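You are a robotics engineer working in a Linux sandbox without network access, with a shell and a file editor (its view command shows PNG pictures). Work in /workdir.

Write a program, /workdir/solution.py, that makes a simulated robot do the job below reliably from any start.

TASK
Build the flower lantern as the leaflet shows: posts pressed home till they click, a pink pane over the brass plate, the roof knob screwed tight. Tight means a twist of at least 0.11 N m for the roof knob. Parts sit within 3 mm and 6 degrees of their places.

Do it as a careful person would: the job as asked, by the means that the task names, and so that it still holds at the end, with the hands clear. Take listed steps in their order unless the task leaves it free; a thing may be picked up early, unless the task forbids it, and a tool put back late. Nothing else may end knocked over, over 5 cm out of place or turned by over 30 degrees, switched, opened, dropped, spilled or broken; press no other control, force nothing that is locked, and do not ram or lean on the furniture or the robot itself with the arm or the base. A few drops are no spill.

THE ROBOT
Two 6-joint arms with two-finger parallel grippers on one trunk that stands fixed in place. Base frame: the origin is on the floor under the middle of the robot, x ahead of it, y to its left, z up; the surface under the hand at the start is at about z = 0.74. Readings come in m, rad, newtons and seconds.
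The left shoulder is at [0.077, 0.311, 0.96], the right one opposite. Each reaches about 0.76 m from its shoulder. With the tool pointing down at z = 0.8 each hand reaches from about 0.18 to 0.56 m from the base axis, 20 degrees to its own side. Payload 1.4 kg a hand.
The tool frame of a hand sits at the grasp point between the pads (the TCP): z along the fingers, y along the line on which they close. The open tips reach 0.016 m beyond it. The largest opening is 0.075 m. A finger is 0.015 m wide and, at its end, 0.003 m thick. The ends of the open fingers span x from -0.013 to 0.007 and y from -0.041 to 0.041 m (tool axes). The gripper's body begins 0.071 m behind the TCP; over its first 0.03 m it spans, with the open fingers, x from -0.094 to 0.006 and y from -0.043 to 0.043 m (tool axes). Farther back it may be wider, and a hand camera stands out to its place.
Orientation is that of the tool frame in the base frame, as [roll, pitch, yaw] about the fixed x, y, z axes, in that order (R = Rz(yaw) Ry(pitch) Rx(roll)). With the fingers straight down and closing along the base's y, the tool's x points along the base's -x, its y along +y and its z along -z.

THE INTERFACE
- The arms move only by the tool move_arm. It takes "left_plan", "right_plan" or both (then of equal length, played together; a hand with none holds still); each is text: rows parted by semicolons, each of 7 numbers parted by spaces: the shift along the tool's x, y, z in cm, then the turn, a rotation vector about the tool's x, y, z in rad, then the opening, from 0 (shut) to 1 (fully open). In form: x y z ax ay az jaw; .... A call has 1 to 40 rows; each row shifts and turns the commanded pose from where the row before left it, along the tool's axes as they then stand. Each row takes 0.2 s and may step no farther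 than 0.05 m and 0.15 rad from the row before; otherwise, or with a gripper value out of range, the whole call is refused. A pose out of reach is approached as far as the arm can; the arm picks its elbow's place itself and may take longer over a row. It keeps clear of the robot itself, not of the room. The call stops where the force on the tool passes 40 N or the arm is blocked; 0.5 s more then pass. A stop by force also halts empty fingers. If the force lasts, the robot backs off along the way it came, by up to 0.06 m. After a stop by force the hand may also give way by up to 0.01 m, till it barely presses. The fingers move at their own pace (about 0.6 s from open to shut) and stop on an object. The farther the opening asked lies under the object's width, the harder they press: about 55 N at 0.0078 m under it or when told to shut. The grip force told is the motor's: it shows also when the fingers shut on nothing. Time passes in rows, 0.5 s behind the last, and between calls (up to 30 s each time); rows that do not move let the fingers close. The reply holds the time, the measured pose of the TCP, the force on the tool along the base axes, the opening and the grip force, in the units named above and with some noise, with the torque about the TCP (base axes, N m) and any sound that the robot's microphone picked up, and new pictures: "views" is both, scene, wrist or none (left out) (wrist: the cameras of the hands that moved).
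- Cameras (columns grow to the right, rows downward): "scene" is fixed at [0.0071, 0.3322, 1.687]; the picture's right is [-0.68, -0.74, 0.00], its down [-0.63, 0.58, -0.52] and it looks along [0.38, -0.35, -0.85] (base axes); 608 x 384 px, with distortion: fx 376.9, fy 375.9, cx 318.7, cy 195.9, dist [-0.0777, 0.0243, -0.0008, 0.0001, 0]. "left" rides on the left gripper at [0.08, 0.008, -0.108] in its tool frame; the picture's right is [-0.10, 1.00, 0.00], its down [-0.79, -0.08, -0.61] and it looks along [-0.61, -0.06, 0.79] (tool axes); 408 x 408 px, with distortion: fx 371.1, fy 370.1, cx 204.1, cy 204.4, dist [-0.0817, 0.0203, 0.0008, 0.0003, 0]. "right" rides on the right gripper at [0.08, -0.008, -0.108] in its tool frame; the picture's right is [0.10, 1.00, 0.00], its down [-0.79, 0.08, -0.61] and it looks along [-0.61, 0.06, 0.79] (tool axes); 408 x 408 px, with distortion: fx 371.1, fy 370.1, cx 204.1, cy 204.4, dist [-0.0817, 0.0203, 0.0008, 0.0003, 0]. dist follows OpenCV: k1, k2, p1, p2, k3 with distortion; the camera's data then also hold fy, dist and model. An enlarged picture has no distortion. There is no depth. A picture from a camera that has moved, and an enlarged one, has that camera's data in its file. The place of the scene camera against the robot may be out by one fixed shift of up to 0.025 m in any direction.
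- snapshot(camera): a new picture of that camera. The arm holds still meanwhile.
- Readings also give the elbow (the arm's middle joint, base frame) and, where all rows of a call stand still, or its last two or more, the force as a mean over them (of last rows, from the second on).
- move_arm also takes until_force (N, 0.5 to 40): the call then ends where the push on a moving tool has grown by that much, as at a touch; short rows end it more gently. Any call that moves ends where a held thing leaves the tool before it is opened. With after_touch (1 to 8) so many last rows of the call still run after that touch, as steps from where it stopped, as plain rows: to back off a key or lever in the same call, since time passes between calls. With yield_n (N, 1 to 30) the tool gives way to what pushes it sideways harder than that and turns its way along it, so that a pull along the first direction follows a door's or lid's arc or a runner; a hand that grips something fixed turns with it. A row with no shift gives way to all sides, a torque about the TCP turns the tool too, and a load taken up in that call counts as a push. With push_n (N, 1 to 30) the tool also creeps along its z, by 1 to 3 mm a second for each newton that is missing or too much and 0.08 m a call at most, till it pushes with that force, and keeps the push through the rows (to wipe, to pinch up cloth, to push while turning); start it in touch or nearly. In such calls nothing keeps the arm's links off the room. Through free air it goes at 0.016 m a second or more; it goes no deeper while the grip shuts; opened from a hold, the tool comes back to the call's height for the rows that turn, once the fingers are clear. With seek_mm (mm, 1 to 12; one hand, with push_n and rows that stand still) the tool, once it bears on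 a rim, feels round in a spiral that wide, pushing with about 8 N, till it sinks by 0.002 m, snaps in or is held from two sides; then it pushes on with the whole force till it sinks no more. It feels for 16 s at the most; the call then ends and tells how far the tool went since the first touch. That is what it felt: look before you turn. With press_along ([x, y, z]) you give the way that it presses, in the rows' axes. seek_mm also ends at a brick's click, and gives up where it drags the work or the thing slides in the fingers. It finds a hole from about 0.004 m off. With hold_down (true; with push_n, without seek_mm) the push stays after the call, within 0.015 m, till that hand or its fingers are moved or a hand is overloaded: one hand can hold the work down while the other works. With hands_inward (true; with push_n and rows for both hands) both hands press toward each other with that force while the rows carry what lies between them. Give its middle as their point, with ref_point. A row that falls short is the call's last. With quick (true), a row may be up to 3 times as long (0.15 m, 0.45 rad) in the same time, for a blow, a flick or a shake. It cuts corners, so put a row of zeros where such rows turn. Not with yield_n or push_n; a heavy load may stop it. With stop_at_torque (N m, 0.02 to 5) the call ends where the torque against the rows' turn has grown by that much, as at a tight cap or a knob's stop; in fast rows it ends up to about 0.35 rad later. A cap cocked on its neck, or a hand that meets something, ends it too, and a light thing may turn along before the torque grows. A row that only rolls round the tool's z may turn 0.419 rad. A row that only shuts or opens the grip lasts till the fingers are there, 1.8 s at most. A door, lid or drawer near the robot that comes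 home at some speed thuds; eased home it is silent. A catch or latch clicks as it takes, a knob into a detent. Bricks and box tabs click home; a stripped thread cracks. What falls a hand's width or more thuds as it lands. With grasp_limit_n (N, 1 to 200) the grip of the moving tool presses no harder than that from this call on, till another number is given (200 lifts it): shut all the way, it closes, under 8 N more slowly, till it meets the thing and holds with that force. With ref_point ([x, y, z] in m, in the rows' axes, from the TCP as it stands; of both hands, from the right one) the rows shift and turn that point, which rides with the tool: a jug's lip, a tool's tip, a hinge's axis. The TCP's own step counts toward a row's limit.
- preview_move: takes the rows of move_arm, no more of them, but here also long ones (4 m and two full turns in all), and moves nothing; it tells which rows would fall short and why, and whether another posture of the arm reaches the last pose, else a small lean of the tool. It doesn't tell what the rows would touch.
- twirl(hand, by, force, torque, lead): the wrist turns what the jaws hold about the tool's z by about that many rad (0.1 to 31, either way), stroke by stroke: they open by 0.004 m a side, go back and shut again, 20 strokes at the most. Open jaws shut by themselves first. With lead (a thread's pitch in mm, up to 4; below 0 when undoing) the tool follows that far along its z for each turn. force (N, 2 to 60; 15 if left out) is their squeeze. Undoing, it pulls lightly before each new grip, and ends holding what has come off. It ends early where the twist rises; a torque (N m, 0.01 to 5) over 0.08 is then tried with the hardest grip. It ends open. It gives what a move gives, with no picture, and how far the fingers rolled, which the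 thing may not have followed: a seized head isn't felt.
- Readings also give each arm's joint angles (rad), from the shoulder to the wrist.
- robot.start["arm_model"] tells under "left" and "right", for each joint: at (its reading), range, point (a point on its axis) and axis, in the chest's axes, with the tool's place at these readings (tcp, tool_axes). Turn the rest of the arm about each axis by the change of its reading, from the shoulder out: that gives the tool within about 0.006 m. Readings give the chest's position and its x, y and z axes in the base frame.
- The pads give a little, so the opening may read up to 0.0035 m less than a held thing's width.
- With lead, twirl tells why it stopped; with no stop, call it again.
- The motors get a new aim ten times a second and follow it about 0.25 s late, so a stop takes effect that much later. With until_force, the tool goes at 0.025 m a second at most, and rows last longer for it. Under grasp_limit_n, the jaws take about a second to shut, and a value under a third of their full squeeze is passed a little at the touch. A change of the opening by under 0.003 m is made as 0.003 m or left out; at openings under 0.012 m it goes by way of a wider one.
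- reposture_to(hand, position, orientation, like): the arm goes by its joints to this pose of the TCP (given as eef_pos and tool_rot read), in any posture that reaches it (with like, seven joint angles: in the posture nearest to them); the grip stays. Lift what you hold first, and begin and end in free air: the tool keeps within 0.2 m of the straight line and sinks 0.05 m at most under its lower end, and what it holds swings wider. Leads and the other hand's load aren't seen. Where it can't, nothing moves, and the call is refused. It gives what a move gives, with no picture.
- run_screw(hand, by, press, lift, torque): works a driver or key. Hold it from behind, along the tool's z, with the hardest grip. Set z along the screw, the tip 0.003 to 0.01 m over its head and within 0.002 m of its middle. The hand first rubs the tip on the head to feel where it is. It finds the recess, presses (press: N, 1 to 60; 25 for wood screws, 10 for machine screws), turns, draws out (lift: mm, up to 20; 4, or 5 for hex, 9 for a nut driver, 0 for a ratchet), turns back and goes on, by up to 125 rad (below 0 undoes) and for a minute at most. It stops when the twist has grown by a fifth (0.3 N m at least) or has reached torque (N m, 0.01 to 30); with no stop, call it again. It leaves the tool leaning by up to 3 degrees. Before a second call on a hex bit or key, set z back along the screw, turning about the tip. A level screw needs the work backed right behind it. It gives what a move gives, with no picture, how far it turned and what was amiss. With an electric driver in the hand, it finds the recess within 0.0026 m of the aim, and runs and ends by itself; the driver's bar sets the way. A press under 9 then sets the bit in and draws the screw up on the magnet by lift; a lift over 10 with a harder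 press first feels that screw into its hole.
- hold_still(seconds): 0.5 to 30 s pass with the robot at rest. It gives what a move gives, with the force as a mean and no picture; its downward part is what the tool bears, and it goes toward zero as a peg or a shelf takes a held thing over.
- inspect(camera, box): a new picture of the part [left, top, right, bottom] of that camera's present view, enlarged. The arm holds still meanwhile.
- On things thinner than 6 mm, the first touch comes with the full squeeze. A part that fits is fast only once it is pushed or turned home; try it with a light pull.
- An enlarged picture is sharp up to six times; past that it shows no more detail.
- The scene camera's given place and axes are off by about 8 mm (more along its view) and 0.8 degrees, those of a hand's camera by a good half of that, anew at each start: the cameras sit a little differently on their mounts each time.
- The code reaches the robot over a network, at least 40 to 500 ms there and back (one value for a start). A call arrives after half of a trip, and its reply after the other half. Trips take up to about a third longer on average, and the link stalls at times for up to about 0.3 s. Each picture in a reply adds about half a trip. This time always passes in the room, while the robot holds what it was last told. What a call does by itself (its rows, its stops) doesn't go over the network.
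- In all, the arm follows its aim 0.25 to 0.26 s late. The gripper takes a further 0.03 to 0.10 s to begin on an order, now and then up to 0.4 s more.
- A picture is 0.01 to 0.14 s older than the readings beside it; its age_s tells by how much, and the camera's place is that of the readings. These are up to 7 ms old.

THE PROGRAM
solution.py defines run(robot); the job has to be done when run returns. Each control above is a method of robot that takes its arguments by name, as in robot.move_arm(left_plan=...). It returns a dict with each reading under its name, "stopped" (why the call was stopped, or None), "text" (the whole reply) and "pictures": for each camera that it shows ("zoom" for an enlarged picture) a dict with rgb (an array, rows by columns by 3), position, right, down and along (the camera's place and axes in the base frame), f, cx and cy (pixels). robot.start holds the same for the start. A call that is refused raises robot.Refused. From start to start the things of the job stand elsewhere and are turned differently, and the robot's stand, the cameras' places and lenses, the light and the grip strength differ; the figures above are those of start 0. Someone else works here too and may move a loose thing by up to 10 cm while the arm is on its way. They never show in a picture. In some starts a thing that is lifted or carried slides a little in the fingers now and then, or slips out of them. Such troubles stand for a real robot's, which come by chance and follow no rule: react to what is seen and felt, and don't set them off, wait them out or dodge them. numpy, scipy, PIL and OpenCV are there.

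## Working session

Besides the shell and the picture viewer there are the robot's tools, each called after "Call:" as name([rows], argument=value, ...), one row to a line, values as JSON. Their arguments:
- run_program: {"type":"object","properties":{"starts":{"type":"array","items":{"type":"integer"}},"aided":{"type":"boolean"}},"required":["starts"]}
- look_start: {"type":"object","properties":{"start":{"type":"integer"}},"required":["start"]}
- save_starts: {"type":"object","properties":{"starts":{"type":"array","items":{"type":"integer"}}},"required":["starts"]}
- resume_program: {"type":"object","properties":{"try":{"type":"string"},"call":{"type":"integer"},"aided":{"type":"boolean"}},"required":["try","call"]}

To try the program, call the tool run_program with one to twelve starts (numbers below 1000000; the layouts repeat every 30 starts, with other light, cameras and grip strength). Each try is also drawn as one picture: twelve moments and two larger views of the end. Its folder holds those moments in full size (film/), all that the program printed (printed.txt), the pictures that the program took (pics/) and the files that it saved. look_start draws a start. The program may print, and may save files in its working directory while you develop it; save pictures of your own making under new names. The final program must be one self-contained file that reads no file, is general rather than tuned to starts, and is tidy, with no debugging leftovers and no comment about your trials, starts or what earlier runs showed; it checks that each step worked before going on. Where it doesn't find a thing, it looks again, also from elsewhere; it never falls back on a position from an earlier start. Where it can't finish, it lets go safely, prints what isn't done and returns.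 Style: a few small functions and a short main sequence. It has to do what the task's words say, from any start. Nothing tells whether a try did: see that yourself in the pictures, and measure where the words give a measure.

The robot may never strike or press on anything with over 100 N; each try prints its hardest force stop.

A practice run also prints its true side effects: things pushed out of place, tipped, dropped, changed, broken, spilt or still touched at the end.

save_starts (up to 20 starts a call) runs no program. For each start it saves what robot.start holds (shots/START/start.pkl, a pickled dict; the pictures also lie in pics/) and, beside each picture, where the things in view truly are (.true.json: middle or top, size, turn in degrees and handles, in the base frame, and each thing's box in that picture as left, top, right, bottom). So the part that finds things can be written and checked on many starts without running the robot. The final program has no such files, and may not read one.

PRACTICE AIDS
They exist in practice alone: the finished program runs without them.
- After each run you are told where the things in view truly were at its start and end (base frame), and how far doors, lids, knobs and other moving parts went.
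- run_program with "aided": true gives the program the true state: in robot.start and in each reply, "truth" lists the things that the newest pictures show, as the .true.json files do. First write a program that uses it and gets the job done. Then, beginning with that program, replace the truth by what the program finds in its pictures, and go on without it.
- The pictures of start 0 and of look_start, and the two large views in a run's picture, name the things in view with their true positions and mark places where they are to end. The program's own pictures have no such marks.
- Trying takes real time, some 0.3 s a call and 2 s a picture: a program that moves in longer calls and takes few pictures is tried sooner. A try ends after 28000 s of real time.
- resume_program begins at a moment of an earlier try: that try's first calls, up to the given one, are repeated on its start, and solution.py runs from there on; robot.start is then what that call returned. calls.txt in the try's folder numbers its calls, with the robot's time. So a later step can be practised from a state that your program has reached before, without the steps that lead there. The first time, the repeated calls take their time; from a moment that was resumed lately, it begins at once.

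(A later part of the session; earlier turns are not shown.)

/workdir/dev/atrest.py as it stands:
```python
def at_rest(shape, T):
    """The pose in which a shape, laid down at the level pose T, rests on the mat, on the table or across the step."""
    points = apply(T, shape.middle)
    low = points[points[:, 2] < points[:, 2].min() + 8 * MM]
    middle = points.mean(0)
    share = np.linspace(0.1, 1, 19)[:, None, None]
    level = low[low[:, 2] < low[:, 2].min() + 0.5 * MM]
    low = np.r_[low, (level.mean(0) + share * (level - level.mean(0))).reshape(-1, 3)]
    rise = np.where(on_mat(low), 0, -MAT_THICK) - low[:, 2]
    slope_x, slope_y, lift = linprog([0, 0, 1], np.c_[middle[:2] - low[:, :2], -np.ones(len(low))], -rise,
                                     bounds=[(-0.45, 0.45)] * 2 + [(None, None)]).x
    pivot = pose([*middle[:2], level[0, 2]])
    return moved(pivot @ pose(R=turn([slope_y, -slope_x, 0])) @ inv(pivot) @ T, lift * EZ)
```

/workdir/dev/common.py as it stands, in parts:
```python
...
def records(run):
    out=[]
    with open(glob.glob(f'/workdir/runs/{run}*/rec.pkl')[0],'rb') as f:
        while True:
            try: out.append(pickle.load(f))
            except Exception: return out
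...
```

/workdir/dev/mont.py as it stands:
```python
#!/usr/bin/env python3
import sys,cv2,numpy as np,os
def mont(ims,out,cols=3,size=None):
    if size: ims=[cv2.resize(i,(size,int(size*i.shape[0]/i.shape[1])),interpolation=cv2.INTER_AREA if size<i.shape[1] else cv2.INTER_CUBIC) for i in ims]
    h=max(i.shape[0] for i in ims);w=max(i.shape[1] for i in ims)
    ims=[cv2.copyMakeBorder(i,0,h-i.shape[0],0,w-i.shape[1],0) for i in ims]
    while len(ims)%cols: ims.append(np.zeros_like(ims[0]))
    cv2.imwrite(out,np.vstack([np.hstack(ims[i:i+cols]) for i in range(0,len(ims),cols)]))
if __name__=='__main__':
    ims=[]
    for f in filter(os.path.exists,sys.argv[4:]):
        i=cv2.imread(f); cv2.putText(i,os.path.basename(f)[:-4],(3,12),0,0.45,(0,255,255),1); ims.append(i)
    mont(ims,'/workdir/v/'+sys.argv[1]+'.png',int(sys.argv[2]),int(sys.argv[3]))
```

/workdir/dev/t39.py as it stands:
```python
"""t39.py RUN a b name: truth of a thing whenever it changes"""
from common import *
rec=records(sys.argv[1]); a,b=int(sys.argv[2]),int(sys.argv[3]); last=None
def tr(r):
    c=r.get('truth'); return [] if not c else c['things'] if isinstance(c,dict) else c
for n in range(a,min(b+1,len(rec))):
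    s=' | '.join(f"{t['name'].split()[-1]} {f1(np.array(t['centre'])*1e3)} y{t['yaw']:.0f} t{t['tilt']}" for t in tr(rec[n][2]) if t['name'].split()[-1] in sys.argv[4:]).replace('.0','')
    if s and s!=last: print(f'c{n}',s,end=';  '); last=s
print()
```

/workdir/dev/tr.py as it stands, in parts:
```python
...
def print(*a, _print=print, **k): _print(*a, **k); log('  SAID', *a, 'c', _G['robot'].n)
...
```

```bash
cd /workdir/dev; ./lg 054_start154 "##### knob" 120 200
```

```text
##### knob c 867 cpu 378 real 2654
  chose right  tilt 0 0,0,28.0 headings -.2,119.8
  n0868 pick r board 194/196  -1.4,-1.0,-.1,.1,-.2,.1
  settled knob .64 0,-1.0,.1,-2.2,0,0
  n0873 pick r board 116/118  .3,.7,.2,0,-.1,-.1
  picked True .0267 .1,.1,1.6,-.1,.2,.2
  n0877 watch r board 255/255  -.7,0,0,0,-.3,.1 | roof 140/170 -.1,-.3,0,0,0,.2 | base 15/15 -.3,.2,0,0,0,-.3 | knob 27/30 0,0,0,0,0,0
  n0881 watch r board 233/233  -.4,-.1,0,0,-.2,0 | roof 153/214 0,.1,0,0,0,-.1 | base 19/19 0,-.1,0,0,0,.1 | knob 40/56 0,.1,.2,0,0,0
  aligned .3,-.2,12.1,.2,-.1,0 1.0,1.0,2.1
  pushed 5 -.2,-.6,5.2,-.1,.1,0 1.4,.8,5.5
  n0884 watch r board 224/224  -.3,-.3,-.1,.1,-.1,-.1 | roof 123/152 .1,-.1,0,0,0,0 | base 19/19 .5,.2,0,0,0,.1 | knob 25/28 0,0,0,0,0,0
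  entered .2,-.4,5.3,-.2,0,0 1.4,.8,5.5
  rolled -186.0 False [-.1, .08, .06] 3.8,1.2,6.8
  n0888 regrip r board 159/161  .5,-.2,.3,0,-.1,.2 | roof 113/139 -.1,.3,0,0,0,-1.1 | base 23/23 -.2,-.7,0,0,0,-.2 | knob 37/40 0,0,.5,0,0,0
  gap 5.3 roof 89.0 base -124.4,-130.8,-.1,0,-.1,-.5
  rolled -190.2 False [-.03, .03, .07] 3.8,2.4,2.6
  n0896 regrip r board 165/166  .7,-.1,-.1,.1,-.1,.1 | roof 116/144 -.2,.5,0,0,0,-1.1 | base 13/21 0,.1,0,0,0,0 | knob 38/40 0,0,.1,0,0,0
  gap 4.9 roof 87.9 base -124.4,-130.7,-.1,0,-.1,-.5
  rolled -190.2 False [-.22, .26, .05] 5.1,2.1,4.1
  n0903 regrip r board 154/156  -.5,.1,.3,-.1,-.1,0 | roof 119/147 -.1,-.2,0,0,0,-.1 | base 0/0 0,0,0,0,0,0 | knob 36/40 0,0,0,0,0,0
  gap 4.3 roof 87.8 base -124.4,-130.7,-.1,0,-.1,-.5
  rolled -190.1 False [-.06, .08, .04] 4.0,0,2.5
  n0911 regrip r board 158/160  .2,-.1,.4,0,-.1,.1 | roof 119/146 0,.1,0,0,0,-.1 | base 1/1 0,0,0,0,0,0 | knob 37/40 0,0,0,0,0,0
  gap 3.8 roof 87.7 base -124.4,-130.7,-.1,0,-.1,-.5
  rolled -190.2 False [.06, .01, .04] 4.2,0,3.8
  n0919 regrip r board 169/169  .5,-.1,.3,0,-.1,.1 | roof 113/144 -.2,.4,0,0,0,.7 | base 4/9 0,.1,0,0,0,0 | knob 34/40 0,0,.1,0,0,0
  gap 3.4 roof 88.5 base -124.5,-130.7,-.1,0,-.1,-.5
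  rolled -190.0 False [.01, -.12, .05] 4.0,1.9,1.8
  n0926 regrip r board 168/168  .4,0,.1,0,-.1,.2 | roof 113/143 -.1,0,0,0,0,-.2 | base 4/8 0,0,0,0,0,0 | knob 39/40 0,0,-.1,0,0,0
  gap 2.8 roof 88.3 base -124.5,-130.7,-.1,0,-.1,-.5
  rolled -190.3 False [.08, -.03, .09] 3.7,.7,2.5
  n0936 regrip r board 170/170  0,-.1,.4,0,-.1,0 | roof 135/161 -.1,-.4,0,0,0,1.7 | base 10/10 -.3,.8,0,0,0,-.8 | knob 36/40 0,0,-.1,0,0,0
  gap 2.2 roof 90.0 base -124.8,-129.9,-.1,0,-.1,-1.4
  rolled -190.1 False [-.18, .23, .07] 5.9,1.3,5.3
  n0945 regrip r board 154/155  -.2,0,.3,0,-.1,.1 | roof 116/145 .2,-.2,0,0,0,-.8 | base 0/0 0,0,0,0,0,0 | knob 37/40 0,0,0,0,0,0
  gap 1.7 roof 89.2 base -124.8,-129.9,-.1,0,-.1,-1.4
  rolled -190.1 False [-.14, .12, .07] 3.7,2.3,1.9
  n0953 regrip r board 157/159  .1,0,.2,0,0,.1 | roof 119/146 .2,-.2,0,0,0,-.3 | base 0/0 0,0,0,0,0,0 | knob 36/40 0,0,.1,0,0,0
  gap 1.2 roof 88.9 base -124.8,-129.9,-.1,0,-.1,-1.4
  rolled -189.5 False [-.05, .13, .07] 5.6,.3,2.3
  n0958 regrip r board 159/160  -.4,-.1,.2,0,-.1,0 | roof 122/145 0,-.1,0,0,0,0 | base 0/0 0,0,0,0,0,0 | knob 37/40 0,0,0,0,0,0
  gap .7 roof 88.9 base -124.8,-129.9,-.1,0,-.1,-1.4
  rolled -189.9 False [-.19, .22, .02] 4.6,2.3,3.4
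  n0964 regrip r board 157/159  -.5,-.2,-.1,.1,-.1,.1 | roof 122/146 .3,-.1,0,0,0,-.2 | base 0/0 0,0,0,0,0,0 | knob 36/40 0,0,-.1,0,0,0
  gap .1 roof 88.7 base -124.7,-129.9,-.1,0,-.1,-1.4
    c968 move_arm {'stop_at_torque': .14} stopped in row 17 (right hand): the torque grew by the amount asked; the commanded pose is now the measured one
  rolled -190.0 True [0, .02, .03] -3.8,-2.2,-.4
  n0971 regrip r board 160/162  .1,.2,.1,0,-.1,.1 | roof 118/145 .4,-.1,0,0,0,.4 | base 0/0 0,0,0,0,0,0 | knob 36/40 0,0,.1,0,0,0
  gap 0 roof 89.0 base -124.7,-129.9,-.1,0,-.1,-1.4
    c977 move_arm {'stop_at_torque': .21} stopped in row 4 (right hand): the force on the tool passed its limit at 40 N (the readings are from after the stop); the commanded pose is now the measured o
  rolled -30.0 True [-.06, -.03, -.01] -3.7,-2.8,1.0
  n0980 regrip r board 155/157  -.6,-.1,.3,0,-.1,0 | roof 119/147 -.3,-.3,0,0,0,3.0 | base 0/0 0,0,0,0,0,0 | knob 38/39 0,0,0,0,0,0
  gap -.1 roof 92.0 base -124.7,-130.0,-.1,0,-.1,-1.3
  SAID The lantern is built. c 981
END c 983 cpu 386 real 3053
```

```bash
cd /workdir/dev; ./lg 054_start319 "##### knob" 70 200
```

```text
##### knob c 610 cpu 386 real 2273
  chose right  tilt 0 0,0,28.0 headings .5,120.3
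  n0611 pick r board 174/180  -1.7,-1.5,-.1,.2,-.2,.1
  settled knob .69 .5,.4,.1,2.5,-.1,0
  n0621 pick r board 104/106  .6,.4,0,0,0,-.2
  picked True .0263 -.2,-.1,-.8,.1,.1,-.3
  n0625 watch r board 154/154  0,-.2,-.2,.1,-.1,0 | roof 109/145 0,-.1,0,0,0,0 | base 0/0 0,0,0,0,0,0 | knob 22/26 0,0,0,0,0,0
  n0629 watch r board 141/141  .2,-.3,.1,0,0,0 | roof 137/189 -.1,-.1,0,0,0,0 | base 0/0 0,0,0,0,0,0 | knob 40/52 .1,.1,.2,-.1,-.1,0
  aligned .2,-.5,10.9,0,-.1,0 1.0,1.5,.8
  pushed 5 0,-.4,5.5,0,.1,0 1.3,.3,5.1
  n0632 watch r board 137/137  0,-.3,-.4,.1,-.1,0 | roof 103/134 1.1,.4,0,0,0,-.4 | base 0/0 .1,0,0,0,0,0 | knob 24/26 0,0,0,0,0,0
  entered .4,.2,6.0,-.2,0,0 1.3,.3,5.1
  rolled -185.1 False [-.07, -.09, .1] 3.0,1.0,5.9
  n0636 regrip r board 102/106  1.2,-.4,.3,0,0,.1 | roof 100/139 -.7,-.1,0,0,0,-1.6 | base 0/0 -.1,0,0,0,0,0 | knob 36/38 0,0,.1,0,0,0
  gap 5.6 roof -1.9 base -124.5,-25.5,0,0,0,-.2
  rolled -190.1 False [.07, .08, .08] 4.3,1.7,.4
  n0645 regrip r board 94/95  .5,-.1,.4,0,-.1,.2 | roof 109/139 0,.1,0,0,0,-.6 | base 0/0 0,0,0,0,0,0 | knob 35/38 0,0,.1,0,0,0
  gap 5.2 roof -2.5 base -124.5,-25.5,0,0,0,-.2
  rolled -190.1 False [-.05, -.01, .05] 4.9,2.6,1.9
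  n0652 regrip r board 102/104  .4,-.5,.4,0,-.2,0 | roof 42/136 -.8,.3,0,0,0,1.2 | base 0/0 -.1,0,0,0,0,0 | knob 37/38 0,0,.1,0,0,0
  SAID Trying again, as the knob or the roof has come out of its place. c 652
  FIND ['knob', 'base', 'roof'] c 652
  n0655 look_from r board 390/419  .1,-.5,-.1,.1,0,0
  n0657 look_from r board 180/185  .3,-.2,0,.1,.1,.1
  n0659 look_from r board 452/473  0,-.1,0,0,0,-.1
  settled base .71 -.1,1.0,-.4,0,-.1,6.0
  located base lead 1.00 1.00 3 on None -124.8,-24.5,11.6 lean .1 yaw 5.8
  n0661 look_from r board 401/428  0,0,-.1,0,0,-.1
  n0663 look_from r board 183/189  0,0,0,0,0,.1
  n0665 look_from r board 446/466  -.1,0,0,0,0,-.1
  settled roof .74 0,-.1,0,0,.1,0
  located roof lead 1.00 1.00 6 on frame -126.2,-24.2,158.7 lean .2 yaw 4.9
  n0667 look_from r board 401/429  .1,-.3,-.1,0,0,.1
  n0669 look_from r board 187/192  .2,-.1,0,0,.1,.1
  n0671 look_from r board 446/464  -.1,.1,0,0,0,-.2
  settled knob .98 .1,-.1,-.2,0,0,0
  settled knob .98 0,-.1,4.6,.1,0,0
  settled knob .98 0,.1,4.9,.3,-.1,0
  settled knob .49 .7,-1.1,-.7,-5.8,-2.7,-.5
  settled knob .47 .6,-.2,-1.7,2.2,-.2,0
  settled knob .62 -228.5,-30.7,-25.9,-31.6,2.4,14.6
  settled knob .56 -194.0,-34.8,-121.3,-49.4,.9,-.2
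  located knob lead .85 .39 9 on roof -126.4,-24.3,207.9 lean .2 yaw 4.9
== roof c 672 t 1073.3
  FINAL roof -.5,1.2,0,0,0,-1.3
##### knob c 672 cpu 415 real 2447
  chose right  tilt 0 0,0,28.0 headings 94.9,124.9
  n0673 pick r board 132/133  -.6,-.5,-.1,.1,-.1,-.1
  settled knob .98 0,-.6,.1,-1.9,-.4,0
  n0677 pick r board 119/121  .4,0,-.2,0,0,.1
  picked True .0263 1.2,0,.2,-.1,.8,.2
  rolled -189.8 False [.07, -.08, .05] 3.9,.8,2.9
  n0682 regrip r board 88/90  .2,0,.6,0,-.1,.2 | roof 109/140 .2,.5,0,0,0,-1.0 | base 6/6 0,0,0,0,0,0 | knob 33/38 0,0,-.2,0,0,0
  gap 4.1 roof -2.3 base -124.7,-24.4,-.4,.1,-.1,5.8
  rolled -190.2 False [-.04, 0, .06] 4.7,1.4,3.3
  n0690 regrip r board 98/101  -.2,-.2,.4,0,0,.1 | roof 104/135 .1,-.2,0,0,0,-.4 | base 0/0 0,0,0,0,0,0 | knob 34/38 0,0,-.2,0,0,0
  gap 3.4 roof -2.7 base -124.7,-24.4,-.4,.1,-.1,5.8
  rolled -190.2 False [.01, .06, .08] .5,-.8,.1
  n0698 regrip r board 95/98  -.4,-.2,.5,0,0,-.1 | roof 106/136 0,-.2,0,0,0,0 | base 4/4 0,0,0,0,0,0 | knob 37/39 0,0,-.1,0,0,0
  gap 2.8 roof -2.7 base -124.7,-24.5,-.4,.1,-.1,5.8
  rolled -190.2 False [.07, -.01, .05] -1.4,-.6,-3.2
  n0707 regrip r board 88/90  .4,-.1,.6,0,-.1,.1 | roof 106/135 -.1,.1,0,0,0,-.1 | base 3/3 0,0,0,0,0,0 | knob 38/39 0,0,.1,0,0,0
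  gap 2.4 roof -2.9 base -124.7,-24.5,-.4,.1,-.1,5.8
  rolled -189.9 False [.11, -.09, .06] -.4,.7,-.2
  n0713 regrip r board 92/93  .2,0,.4,0,-.1,.1 | roof 102/136 .2,.1,0,0,0,0 | base 0/3 0,0,0,0,0,0 | knob 36/39 0,0,0,0,0,0
  gap 1.9 roof -2.8 base -124.7,-24.5,-.4,.1,-.1,5.8
  rolled -190.1 False [-.01, -.03, .09] 3.8,3.8,-.3
  n0722 regrip r board 89/93  .4,-.2,.5,0,0,.2 | roof 100/139 0,0,0,0,0,-.1 | base 0/0 0,0,0,0,0,0 | knob 35/38 0,0,0,0,0,0
  gap 1.3 roof -2.9 base -124.7,-24.5,-.4,.1,-.1,5.8
  rolled -189.5 False [-.02, .09, .03] 5.3,1.6,1.3
```

```bash
cd /workdir/dev; cat > t80.py <<'E'
from common import *
run,a,b=sys.argv[1],int(sys.argv[2]),int(sys.argv[3])
rec=records(run)
for i in range(a,b+1):
    name,kw,r=rec[i]
    side='right' if 'right_plan' in kw or kw.get('camera')=='right' else 'left'
    plan=kw.get(side+'_plan','')
    rows=np.array([[float(x) for x in row.split()] for row in plan.split(';')]) if plan else np.zeros((0,7))
    if side+'_eef_pos' not in r: print(i,name); continue
    print(i,name,{k:v for k,v in kw.items() if 'plan' not in k and k!='press_along'},len(rows),rows[:,:6].sum(0),'t',r['time_s'],np.array(r[side+'_eef_pos'])*1000,np.degrees(r[side+'_tool_rot']).round(1),'F',r[side+'_wrist_force'],'M',r[side+'_moment'],'op',r[side+'_opening'],r.get('heard'),r['stopped'])
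E
python3 t80.py 054_start319 644 653; python3 t80.py 054_start154 964 981; python3 t39.py 054_start319 620 700 base roof
```

```text
644 move_arm {} 39 [-0.68 -0.14  0.08 -0.01  0.01 -3.3 ] t 1008.4 [ 368.4 -118.9  971.7] [-178.7    1.8  -53.9] F [4.3, 3.3, 0.7] M [-0.01, 0.05, -0.05] op 0.0443 None None
645 snapshot
646 move_arm {} 2 [ 0.07 -0.03  0.04  0.    0.   -0.02] t 1009.6 [ 369.1 -120.1  970.8] [-178.3    1.9  -52.7] F [3.3, 1.6, 1.7] M [-0.03, 0.04, -0.03] op 0.0443 None None
647 move_arm {} 1 [0. 0. 0. 0. 0. 0.] t 1011.1 [ 369.7 -119.8  971.6] [-178.4    1.8  -52.4] F [-2.3, -1.4, -0.2] M [0.01, -0.03, -0.05] op 0.0259 None None
648 move_arm {'stop_at_torque': 0.14} 40 [ 0.62  0.42 -0.08  0.03 -0.01  3.32] t 1021.3 [ 366.2 -122.3  972.1] [178.4  -0.6 118.1] F [4.8, 3.0, 2.1] M [-0.07, -0.03, 0.08] op 0.0263 None None
649 move_arm {'stop_at_torque': 0.14} 1 [0. 0. 0. 0. 0. 0.] t 1022.1 [ 366.1 -122.3  972. ] [178.5  -0.6 118.1] F [4.9, 2.6, 1.9] M [-0.05, -0.01, 0.05] op 0.0263 None None
650 move_arm {} 1 [0. 0. 0. 0. 0. 0.] t 1023.1 [ 366.1 -121.9  972.1] [178.1  -0.6 117.9] F [3.0, 0.3, 0.7] M [-0.04, 0.0, 0.0] op 0.0443 None None
651 move_arm {} 39 [-0.84 -0.02  0.1  -0.04  0.02 -3.31] t 1031.5 [ 370.3 -117.3  971.6] [-178.9    2.4  -53.3] F [-1.0, -0.8, -1.7] M [0.01, -0.02, -0.06] op 0.0443 None None
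652 snapshot
653 move_arm {} 1 [0. 0. 0. 0. 0. 0.] t 1032.5 [ 370.4 -117.3  971.7] [-178.9    2.4  -53.3] F [0.5, 0.2, -0.7] M [0.0, 0.01, -0.06] op 0.0443 None None
964 snapshot
965 move_arm {} 2 [-0.11  0.01  0.14  0.01  0.01 -0.01] t 1751.2 [ 368.  -131.8  963.9] [179.9   1.5 -57. ] F [4.5, 2.0, 1.1] M [-0.02, 0.05, -0.03] op 0.0443 None None
966 move_arm {} 2 [-0.03 -0.08 -0.04  0.01  0.   -0.  ] t 1752.3 [ 368.8 -130.7  964.1] [-179.8    1.5  -56.8] F [4.6, 2.2, 1.4] M [0.01, 0.05, -0.02] op 0.0443 None None
967 move_arm {} 1 [0. 0. 0. 0. 0. 0.] t 1753.4 [ 368.9 -130.4  964.3] [-179.7    1.3  -56.7] F [2.8, 1.5, -0.3] M [0.01, -0.01, 0.01] op 0.0262 None None
968 move_arm {'stop_at_torque': 0.14} 39 [-0.02  0.22 -0.05  0.01 -0.01  3.32] t 1759.3 [ 368.1 -131.3  964.6] [ 179.     0.7 -135.3] F [-3.8, -2.2, -0.4] M [0.0, 0.02, 0.03] op 0.0262 None stopped in row 17 (right hand): the torque grew by the amount asked; the commanded pose is now the measured one
969 move_arm {} 1 [0. 0. 0. 0. 0. 0.] t 1760.8 [ 368.  -131.1  964.6] [ 179.     0.8 -135.2] F [-0.2, 0.1, 0.8] M [0.02, -0.01, 0.03] op 0.0443 None None
970 move_arm {} 17 [-0.08 -0.15  0.01 -0.   -0.   -1.37] t 1764.9 [ 370.4 -130.9  964.2] [-179.9    1.4  -57.4] F [3.3, 2.4, 1.1] M [0.0, 0.01, -0.01] op 0.0443 None None
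971 snapshot
972 move_arm {} 2 [-0.07  0.05 -0.02  0.    0.   -0.01] t 1766.4 [ 368.1 -131.1  964.5] [-179.6    1.4  -57.2] F [3.7, 2.2, 1.0] M [0.0, 0.07, -0.04] op 0.0443 None None
973 move_arm {} 2 [ 0.   -0.08  0.    0.    0.   -0.01] t 1767.5 [ 368.2 -130.2  964.4] [-179.6    1.2  -56.5] F [-0.9, -1.8, -0.9] M [0.0, 0.07, -0.03] op 0.0443 None None
974 move_arm {} 2 [ 0.05 -0.04 -0.    0.   -0.    0.  ] t 1768.6 [ 369.1 -131.1  964.9] [-179.5    1.4  -56.8] F [-0.7, -1.3, -1.6] M [0.0, 0.01, -0.06] op 0.0443 None None
975 move_arm {} 1 [0. 0. 0. 0. 0. 0.] t 1769.7 [ 369.4 -131.3  964.9] [-179.5    1.3  -56.8] F [3.3, 2.4, 1.3] M [-0.04, 0.0, 0.02] op 0.0265 None None
976 move_arm {} 2 [-0.    0.    0.15 -0.   -0.    0.  ] t 1770.8 [ 369.7 -131.8  964.9] [-179.4    1.3  -56.8] F [3.5, 3.2, 4.4] M [-0.15, 0.23, -0.06] op 0.0265 None None
977 move_arm {'stop_at_torque': 0.21} 21 [-0.02  0.12  0.01  0.    0.    0.52] t 1773.1 [ 369.3 -132.1  964.8] [-179.5    1.   -60.1] F [-3.7, -2.8, 1.0] M [-0.06, -0.03, -0.01] op 0.0265 None stopped in row 4 (right hand): the force on the tool passed its limit at 40 N (the readings are from after the stop); the commanded pose is now the measured one
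978 move_arm {} 1 [0. 0. 0. 0. 0. 0.] t 1774.6 [ 369.3 -132.2  964.8] [-179.5    1.   -60.1] F [0.0, 1.0, -0.5] M [0.02, 0.0, 0.01] op 0.0446 None None
979 move_arm {} 2 [ 0.   -0.01  0.    0.   -0.   -0.05] t 1775.7 [ 369.1 -131.9  964. ] [-179.7    1.   -57.4] F [3.3, 2.8, 1.2] M [-0.05, 0.01, -0.03] op 0.0446 None None
980 snapshot
981 move_arm {} 4 [-0.04 -0.04 -3.   -0.   -0.    0.  ] t 1777.7 [ 369.6 -132.1  993.5] [-179.4    1.   -57.4] F [-1.5, -0.9, -1.8] M [0.04, -0.03, -0.01] op 0.0446 None None
c620 roof 368,-126,911 y-180 t0 | base 369,-126,763 y-90 t0;  c631 roof 370,-126,911 y180 t0 | base 369,-126,763 y-90 t0;  c633 roof 368,-126,911 y178 t0 | base 369,-126,763 y-90 t0;  c634 roof 369,-126,911 y178 t0 | base 369,-126,763 y-90 t0;  c640 roof 368,-125,911 y178 t0 | base 369,-126,763 y-90 t0;  c641 roof 369,-126,911 y178 t0 | base 369,-126,763 y-90 t0;  c648 roof 368,-125,916 y-177 t1 | base 368,-124,763 y-84 t0;  c650 roof 367,-125,911 y-175 t0 | base 368,-124,763 y-84 t0;  c677 roof 367,-124,911 y-175 t0 | base 368,-124,763 y-84 t0;  c679 roof 368,-124,911 y-176 t0 | base 368,-124,763 y-84 t0;  c686 roof 368,-124,911 y-177 t0 | base 368,-124,763 y-84 t0;  c693 roof 368,-124,911 y-176 t0 | base 368,-124,763 y-84 t0;  c694 roof 368,-124,911 y-177 t0 | base 368,-124,763 y-84 t0;  
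```

```bash
cd /workdir/dev; ./lg 054_start154 "##### posts" 135 170
```

```text
##### posts c 202 cpu 195 real 1236
== post c 202 t 384.2
  chose left REST tilt 20.0 -3.1,0,73.4 headings 0,0
  n0204 pick l board 106/107  .5,-1.7,-.5,.3,0,.2
  settled post .94 -.1,.1,0,0,0,.2
  n0208 pick l board 90/94  -.2,0,-.2,0,-.1,-.1
  SHIFTED -1.0,-.1,0,-.1,.3,0
  picked True .0192 -1.2,0,-.9,-.7,-.4,-.1
  n0213 watch l board 237/240  .5,-.7,-.4,.1,.1,.1 | base 0/0 0,0,0,0,0,0 | post 75/106 -.1,0,0,0,.1,0
  pushed 5 .1,.4,-.8,-.2,0,-.1 .2,-.6,7.7
  sunk .1,.4,-.8,-.2,0,-.1 .2,-.6,7.7
  n0219 release l board 296/299  .3,.6,.4,-.1,.2,-.1 | base 5/8 0,0,0,0,0,0
  settled post .93 -.1,.1,.6,.2,0,.1
  chose right  tilt 20.0 -3.1,0,73.4 headings -.1,-.2
  n0221 pick r board 291/294  .9,.4,-.1,0,0,-.1
  settled post .96 -.3,.1,0,0,.5,.8
  n0227 pick r board 208/210  .1,-.9,.8,.2,.1,0
  picked True .0192 1.2,.2,1.7,.5,0,-.3
  n0232 watch r board 169/174  0,-.3,-.1,0,0,.1 | base 41/53 -.2,.4,0,0,0,-.2 | post 88/138 0,.1,0,.1,0,.1
  n0235 watch r board 181/186  .5,.1,-.1,-.2,.1,.1 | base 50/81 .2,.5,0,0,0,.3 | post 122/182 0,0,0,0,0,.1
  settled base .51 0,0,0,0,0,0
  n0243 watch r board 179/183  .3,-.4,.1,0,.1,.1 | base 47/81 0,-.1,0,0,0,0 | post 79/131 -.1,-.1,0,0,.1,0
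  settled base .51 .1,-.7,0,0,0,-.1
  aligned .2,.5,12.0,-.1,.1,.1 3.2,2.1,-1.3
  pushed 5 -1.4,.2,2.6,-.2,.3,.3 2.6,1.0,1.3
  pushed 5 -1.2,0,.5,-.2,.3,.3 .4,0,6.6
  n0247 watch r board 151/154  -.6,.2,-.3,-.1,-.1,0 | base 33/47 -.3,.4,0,0,0,0 | post 76/125 0,0,0,0,0,.1
  entered -.3,0,1.0,-.1,.1,.4 .4,0,6.6
  sunk -.3,0,1.0,-.1,.1,.4 .4,0,6.6
  n0251 release r board 211/214  .1,-.5,.4,0,.1,.1 | base 51/71 -1.5,.8,0,0,0,-1.7
  settled post .93 1.4,-.6,-.9,.1,0,-.2
  SAID Trying again, as the post does not sit in its place. c 251
  FIND ['post'] c 251
  n0252 look_from r board 257/263  0,-.2,-.2,0,0,.1
  n0254 look_from r board 497/543  -.5,.1,-.1,0,-.1,-.1
  n0256 look_from r board 154/159  .2,-.2,-.1,0,.1,0
  settled post .96 -.9,.1,.4,0,.1,0
  settled post .95 3.5,.1,.9,0,.1,1.8
  settled post .73 0,.1,-.5,.1,0,4.4
  settled post .43 1.8,-3.0,2.1,-2.9,-1.5,0
  settled post .39 -16.3,-216.1,19.1,-136.2,.1,-.9
  settled post .96 -78.9,-176.1,17.0,0,0,0
  settled post .68 -78.9,-176.1,26.1,0,0,-.1
  located post lead .79 1.08 3 on base -78.9,-176.2,70.0 lean 0 yaw -.1
##### posts c 257 cpu 210 real 1345
== post c 257 t 473.3
  chose right  tilt 10.0 -1.6,0,73.0 headings -.1,-1.9
  n0258 pick r board 214/217  .2,.5,-.2,-.1,0,-.1
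  settled post .92 -.1,-.1,0,.1,.2,.1
  n0261 pick r board 136/137  .5,.8,.3,-.1,.1,-.1
  picked True .0192 .7,-.1,-.2,.1,1.0,0
  n0266 watch r board 156/159  -.2,-.9,-.2,.1,0,.2 | base 49/76 0,.3,0,0,0,-.1 | post 100/143 0,0,0,0,0,.1
  n0272 watch r board 157/162  .4,-.3,.1,0,.1,0 | base 59/106 -.1,-.1,0,0,0,0 | post 133/194 0,0,0,-.1,0,.2
  settled base .57 0,0,0,0,0,0
  n0279 watch r board 158/162  .3,.4,0,0,0,-.2 | base 63/106 .2,-.2,0,0,0,-.1 | post 133/194 .1,-.1,0,-.1,-.1,.1
  settled base .60 0,0,0,0,0,0
  n0283 watch r board 157/161  .2,.2,0,-.1,.1,0 | base 62/106 .1,-.2,0,0,0,.3 | post 134/194 .1,-.1,0,-.1,0,.1
  settled base .59 0,0,0,0,0,0
  aligned -.7,.5,12.5,0,0,0 -1.2,-1.3,-1.6
  pushed 5 .3,0,9.1,0,-.1,-.1 -1.7,-.3,6.9
  n0286 watch r board 145/148  -.3,.5,-.6,-.1,-.1,0 | base 44/73 0,.2,0,0,0,-.1 | post 97/144 .1,0,0,0,0,0
  n0293 watch r board 159/163  0,-.4,0,0,.1,0 | base 70/106 0,-.1,0,0,0,.3 | post 137/192 .1,-.1,.1,-.1,0,0
  settled base .60 0,0,0,0,0,0
  n0300 watch r board 154/160  .1,0,0,0,0,0 | base 61/110 -.1,-.1,0,0,0,-.3 | post 136/192 0,-.1,0,-.1,0,0
  settled base .59 0,0,0,0,0,0
  aligned -.2,-.2,12.1,0,.1,.4 1.4,.5,.7
    c302 move_arm {'push_n': 5, 'seek_mm': 4} the right tool went since the first touch: [.0001, -.0002, 0]
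  pushed 5 -1.4,.9,9.1,.1,.2,.1 -.2,-.6,7.1
  n0303 watch r board 143/146  -.7,-.9,-.3,.1,-.1,.3 | base 40/74 -.1,.3,0,0,0,-.2 | post 100/143 0,0,0,0,0,0
  n0309 watch r board 155/159  .7,.5,.4,-.1,.2,-.1 | base 54/108 .1,-.1,0,0,0,.3 | post 144/191 0,-.1,0,-.1,0,0
  settled base .53 0,0,0,0,0,0
  n0317 watch r board 157/161  .2,.3,-.4,-.1,0,0 | base 64/106 .1,-.1,0,0,0,0 | post 138/191 .1,-.1,0,-.1,-.1,0
  settled base .60 0,0,0,0,0,0
  aligned -.4,-.1,13.0,0,.1,0 -3.9,-1.0,.2
    c319 move_arm {'push_n': 5, 'seek_mm': 4} the right tool went since the first touch: [-.0002, .0002, 0]
  pushed 5 -.8,1.3,9.3,-.1,0,0 3.5,-.8,8.0
  n0320 watch r board 144/148  -.7,-1.0,-.4,.1,-.1,.2 | base 38/74 -.1,.1,0,0,0,-.1 | post 103/143 .1,0,0,0,-.1,0
  n0327 watch r board 154/160  .5,.1,.2,0,.1,0 | base 61/108 -.1,0,0,0,0,-.2 | post 132/191 0,-.1,.1,-.1,0,0
  settled base .56 0,0,0,0,0,0
  n0333 watch r board 155/159  .3,.5,.1,-.1,0,-.2 | base 54/109 .2,-.1,0,0,0,.1 | post 133/191 .1,-.1,0,-.1,-.1,0
  settled base .53 0,0,0,0,0,0
  n0336 watch r board 157/162  .4,.1,.1,0,.1,0 | base 57/108 0,0,0,0,0,.2 | post 133/191 0,-.1,0,-.1,0,0
  settled base .55 0,0,0,0,0,0
  aligned -.4,-.1,12.7,.1,-.2,-.3 2.6,1.4,-.7
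    c338 move_arm {'push_n': 5, 'seek_mm': 4} the right tool went since the first touch: [-.0001, .0001, 0]
  pushed 5 -.8,.9,9.0,0,-.2,-1.4 -5.2,-1.0,5.2
  n0339 watch r board 144/147  -1.1,-.8,-.7,0,-.2,.2 | base 39/71 0,.2,0,0,0,-.1 | post 96/142 0,0,0,0,0,0
  n0348 watch r board 144/159  .2,.9,.1,-.2,0,-.1 | base 51/110 .1,-.2,0,0,0,0 | post 133/190 .1,-.1,.1,-.1,-.1,-.1
  settled base .51 0,0,0,0,0,0
  n0354 watch r board 154/159  .5,0,0,0,.1,-.2 | base 55/106 -.2,-.1,0,0,0,.1 | post 132/190 .1,0,0,0,-.1,-.1
  settled base .54 0,0,0,0,0,0
  aligned .2,-.1,12.5,0,-.1,-.2 1.8,-.1,.3
    c356 move_arm {'push_n': 5, 'seek_mm': 4} the right tool went since the first touch: [-.0001, -.0002, -.0001]
  pushed 5 -.6,.2,9.3,.3,-.1,-.2 -4.4,-1.5,5.9
  n0357 watch r board 141/144  -.6,-.3,-.3,0,-.1,.1 | base 43/77 .1,.1,0,0,0,-.2 | post 105/142 .1,0,.1,0,-.1,0
  SAID Trying again, as the post did not go into its place. c 361
  FIND ['base', 'post'] c 361
  n0363 look_from l board 212/215  .4,.3,.2,0,.1,-.1
  n0365 look_from l board 283/310  .1,.6,.7,-.2,.2,0
  n0367 look_from l board 60/60  -.2,-.3,.2,0,.1,0
  settled base .76 1.6,-1.2,-.1,.1,0,2.0
  located base lead 1.00 1.00 3 on None -124.2,-130.7,11.9 lean .1 yaw 0
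== aside post c 368
  chose right  tilt 7.6 -3.5,-.2,73.1 headings -.2,-.2
  n0371 watch r board 158/164  -.4,-.7,0,0,0,.1 | base 20/20 -.3,-.3,0,0,0,0 | post 106/142 .1,0,0,0,-.1,0
  pushed 5 -.1,.7,0,.1,-.2,.2 -4.0,-2.3,4.4
  pushed 5 -.4,1.0,-.4,.1,-.2,.3 5.4,3.0,9.3
  sunk -.4,1.0,-.4,.1,-.2,.3 5.4,3.0,9.3
  n0378 release r board 184/193  -.1,-.7,.3,.1,0,.1 | base 0/0 0,0,0,0,0,0
  settled post .84 -2.6,.4,-1.1,.1,0,.2
  n0379 look_from r board 233/238  -.1,-.8,-.4,.1,-.1,.1
  n0381 look_from r board 482/511  -.9,.1,0,0,0,-.1
  n0383 look_from r board 187/187  0,-.8,.7,.2,.1,.1
  settled post .88 -1.6,-.6,.8,-.1,0,-.4
  settled post .88 0,-.1,2.2,-.1,0,4.3
  settled post .33 .7,7.7,-3.3,.1,.6,1.1
  settled post .36 -.3,-134.6,47.0,-91.9,-1.1,3.1
  located post lead .69 .92 3 on None -9.4,-79.3,54.8 lean .1 yaw -.1
##### posts c 384 cpu 234 real 1703
== post c 384 t 708.2
  chose right  tilt 10.0 -1.6,0,73.0 headings -.1,0
  n0385 pick r board 190/198  .4,.4,.3,0,0,0
  settled post .91 -.9,-.4,0,0,.6,-.9
  n0389 pick r board 149/154  .4,.8,0,-.1,0,-.1
  picked True .0192 -1.1,.1,.6,-.7,.4,-.2
  n0394 watch r board 159/160  -.1,-.1,0,0,0,0 | base 48/66 -.6,.8,0,0,0,-.9 | post 94/141 0,0,0,0,0,0
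  n0399 watch r board 160/162  .3,-.6,.4,0,.1,.1 | base 50/100 .1,.2,0,0,0,0 | post 131/192 .1,.2,0,.1,-.1,0
  settled base .51 -.9,.7,0,0,0,-.9
  n0405 watch r board 159/162  .3,0,0,0,0,0 | base 54/102 0,-.2,0,0,0,-.1 | post 126/192 0,.2,0,.1,0,0
  settled base .57 0,0,0,0,0,0
  aligned -.6,.3,12.0,.2,.1,.2 2.5,.4,-2.1
  pushed 5 -.2,.4,9.9,.2,0,.1 1.8,.3,6.5
  n0408 watch r board 146/149  -.4,.2,-.6,-.1,-.1,0 | base 39/70 .2,0,0,0,0,-.1 | post 95/141 -.2,0,0,0,.1,0
  n0415 watch r board 161/164  .1,-.6,.2,0,.1,.2 | base 46/103 -.2,-.1,0,0,0,.2 | post 122/192 -.1,.1,0,0,.1,-.1
  settled base .54 0,0,0,0,0,0
```

```bash
cd /workdir/dev; R=../runs/054_start154; python3 mont.py a 3 520 $R/n0243a.jpg $R/n0243b.jpg $R/n0251a.jpg $R/n0283a.jpg $R/n0283b.jpg $R/n0405b.jpg; python3 t39.py 054_start154 200 460 base
```

```text
c200 base 369,-131,763 y-90 t0;  
```

View /workdir/v/a.png

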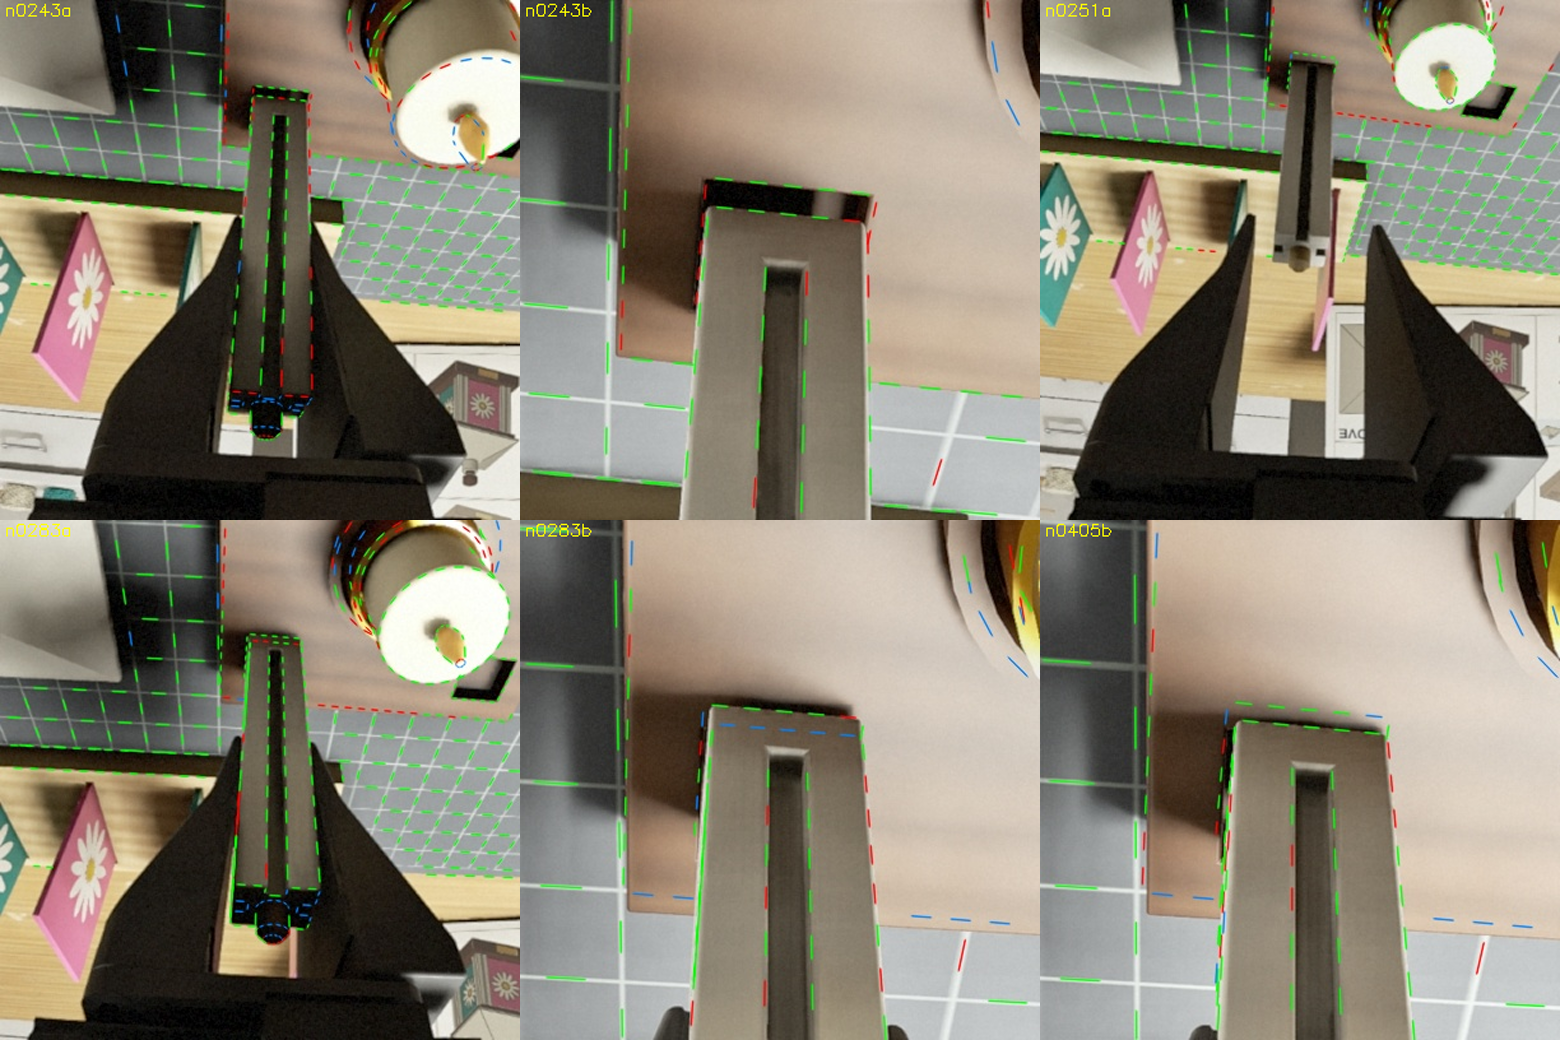

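```bash
cd /workdir/dev; cat t39.py; python3 t39.py 054_start154 100 300 base candle cup; cat t73.py; cat t74.py
```

```text
"""t39.py RUN a b name: truth of a thing whenever it changes"""
from common import *
rec=records(sys.argv[1]); a,b=int(sys.argv[2]),int(sys.argv[3]); last=None
def tr(r):
    c=r.get('truth'); return [] if not c else c['things'] if isinstance(c,dict) else c
for n in range(a,min(b+1,len(rec))):
    s=' | '.join(f"{t['name'].split()[-1]} {f1(np.array(t['centre'])*1e3)} y{t['yaw']:.0f} t{t['tilt']}" for t in tr(rec[n][2]) if t['name'].split()[-1] in sys.argv[4:]).replace('.0','')
    if s and s!=last: print(f'c{n}',s,end=';  '); last=s
print()
c100 cup 493,-1,782 y171 t0 | candle 494,-2,827 y-177 t1 | base 493,0,763 y-90 t0;  c101 cup 493,-1,782 y171 t0 | candle 493,1,822 y-177 t1 | base 493,0,763 y-90 t0;  c102 cup 493,-1,782 y171 t0 | candle 495,-1,824 y-177 t1 | base 493,0,763 y-90 t0;  c103 cup 493,-1,782 y171 t0 | candle 494,0,823 y-177 t1 | base 493,0,763 y-90 t0;  c106 cup 493,-1,782 y171 t0 | candle 495,-1,825 y-177 t1 | base 493,0,763 y-90 t0;  c107 cup 493,-1,782 y171 t0 | candle 494,-1,824 y-177 t1 | base 493,0,763 y-90 t0;  c110 cup 493,-1,782 y171 t0 | candle 494,-1,812 y-177 t1 | base 493,0,763 y-90 t0;  c111 cup 493,-1,782 y172 t1 | candle 495,-2,807 y-177 t1 | base 493,0,763 y-90 t0;  c115 cup 493,-1,782 y172 t0 | candle 495,-2,807 y-177 t1 | base 493,0,763 y-90 t0;  c116 cup 493,-1,782 y172 t0 | candle 494,-1,806 y-177 t0 | base 493,0,763 y-90 t0;  c119 cup 493,-1,782 y172 t0 | candle 494,-1,806 y-177 t0;  c120 cup 493,-1,782 y172 t0 | candle 494,-1,806 y-177 t0 | base 493,0,763 y-90 t0;  c155 cup 493,0,782 y172 t0 | candle 494,0,806 y-177 t0 | base 493,1,763 y-90 t0;  c157 cup 489,-2,786 y172 t1 | candle 490,-2,810 y-177 t1 | base 488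,-2,767 y-90 t1;  c158 cup 488,-3,791 y172 t1 | candle 490,-3,815 y-177 t1 | base 488,-2,772 y-90 t1;  c159 cup 456,-33,782 y170 t0 | candle 456,-33,806 y177 t0 | base 456,-33,763 y-96 t0;  c172 cup 456,-33,782 y170 t0 | candle 456,-32,806 y177 t0 | base 456,-32,763 y-96 t0;  c174 cup 454,-34,787 y170 t1 | candle 454,-34,811 y177 t1 | base 454,-33,768 y-96 t1;  c175 cup 381,-38,782 y162 t0 | candle 381,-37,806 y177 t0 | base 381,-37,763 y-103 t0;  c191 cup 381,-36,782 y162 t0 | candle 381,-36,807 y177 t0 | base 381,-36,763 y-103 t0;  c193 cup 379,-38,787 y162 t1 | candle 379,-37,811 y177 t1 | base 379,-38,768 y-103 t1;  c194 cup 380,-37,794 y162 t1 | candle 380,-37,818 y177 t1 | base 380,-38,775 y-103 t1;  c195 cup 368,-131,793 y175 t0 | candle 367,-131,818 y-170 t0 | base 368,-131,774 y-90 t0;  c197 cup 368,-131,787 y175 t0 | candle 368,-131,811 y-170 t0 | base 368,-131,768 y-90 t0;  c198 cup 369,-131,782 y175 t0 | candle 368,-131,806 y-170 t0 | base 369,-131,763 y-90 t0;  
import glob,re,sys
for f in sorted(sum([glob.glob(f'/workdir/runs/{p}*/log.txt') for p in sys.argv[1:]],[])):
    L=open(f).read().split('\n'); inpost=False; cur=None
    for l in L:
        if l.startswith('#####'): inpost='posts' in l
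        if not inpost: continue
        if 'chose' in l: cur=dict(ch=' '.join(l.split()[1:]),al=0,push=[])
        if cur and 'aligned' in l: cur['al']+=1
        if cur and 'pushed' in l: cur['push'].append(','.join(l.split()[2].split(',')[:3]))
        if cur and ('entered' in l or 'SAID' in l):
            print(f.split('/')[-2][4:],cur['ch'].split('headings')[0][:38].ljust(38),cur['al'],' | '.join(cur['push'])[:110], 'SAID' if 'SAID' in l else ''); cur=None
import glob,re,sys,collections
D=collections.defaultdict(list)
for f in sorted(sum([glob.glob(f'/workdir/runs/{p}*/log.txt') for p in sys.argv[1:]],[])):
    L=open(f).read().split('\n'); part=None; cur=None
    for l in L:
        if l.startswith('== '): part=l.split()[1] if 'aside' not in l else 'aside-'+l.split()[2]
        if l.startswith('##### knob'): part='knob'
        if 'chose' in l:
            w=l.split(); cur=dict(key=(part,w[1],'REST' if 'REST' in l else '',round(float(w[w.index('tilt')+1])/10)*10),al=0,drift=0)
        if cur and 'aligned' in l: cur['al']+=1
        if cur and 'pushed' in l: cur['drift']=max(cur['drift'],*(abs(float(v)) for v in l.split()[2].split(',')[:2]))
        if cur and ('sunk' in l or 'SAID' in l or part=='knob' and 'entered' in l):
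            if 'SAID' not in l or cur['al']: D[cur['key']].append(f"{cur['al']}{'!' if 'SAID' in l else ''}/{cur['drift']:.0f}")
            cur=None
for k in sorted(D): print(*k,len(D[k]),':',' '.join(sorted(D[k],reverse=True))[:150])
```

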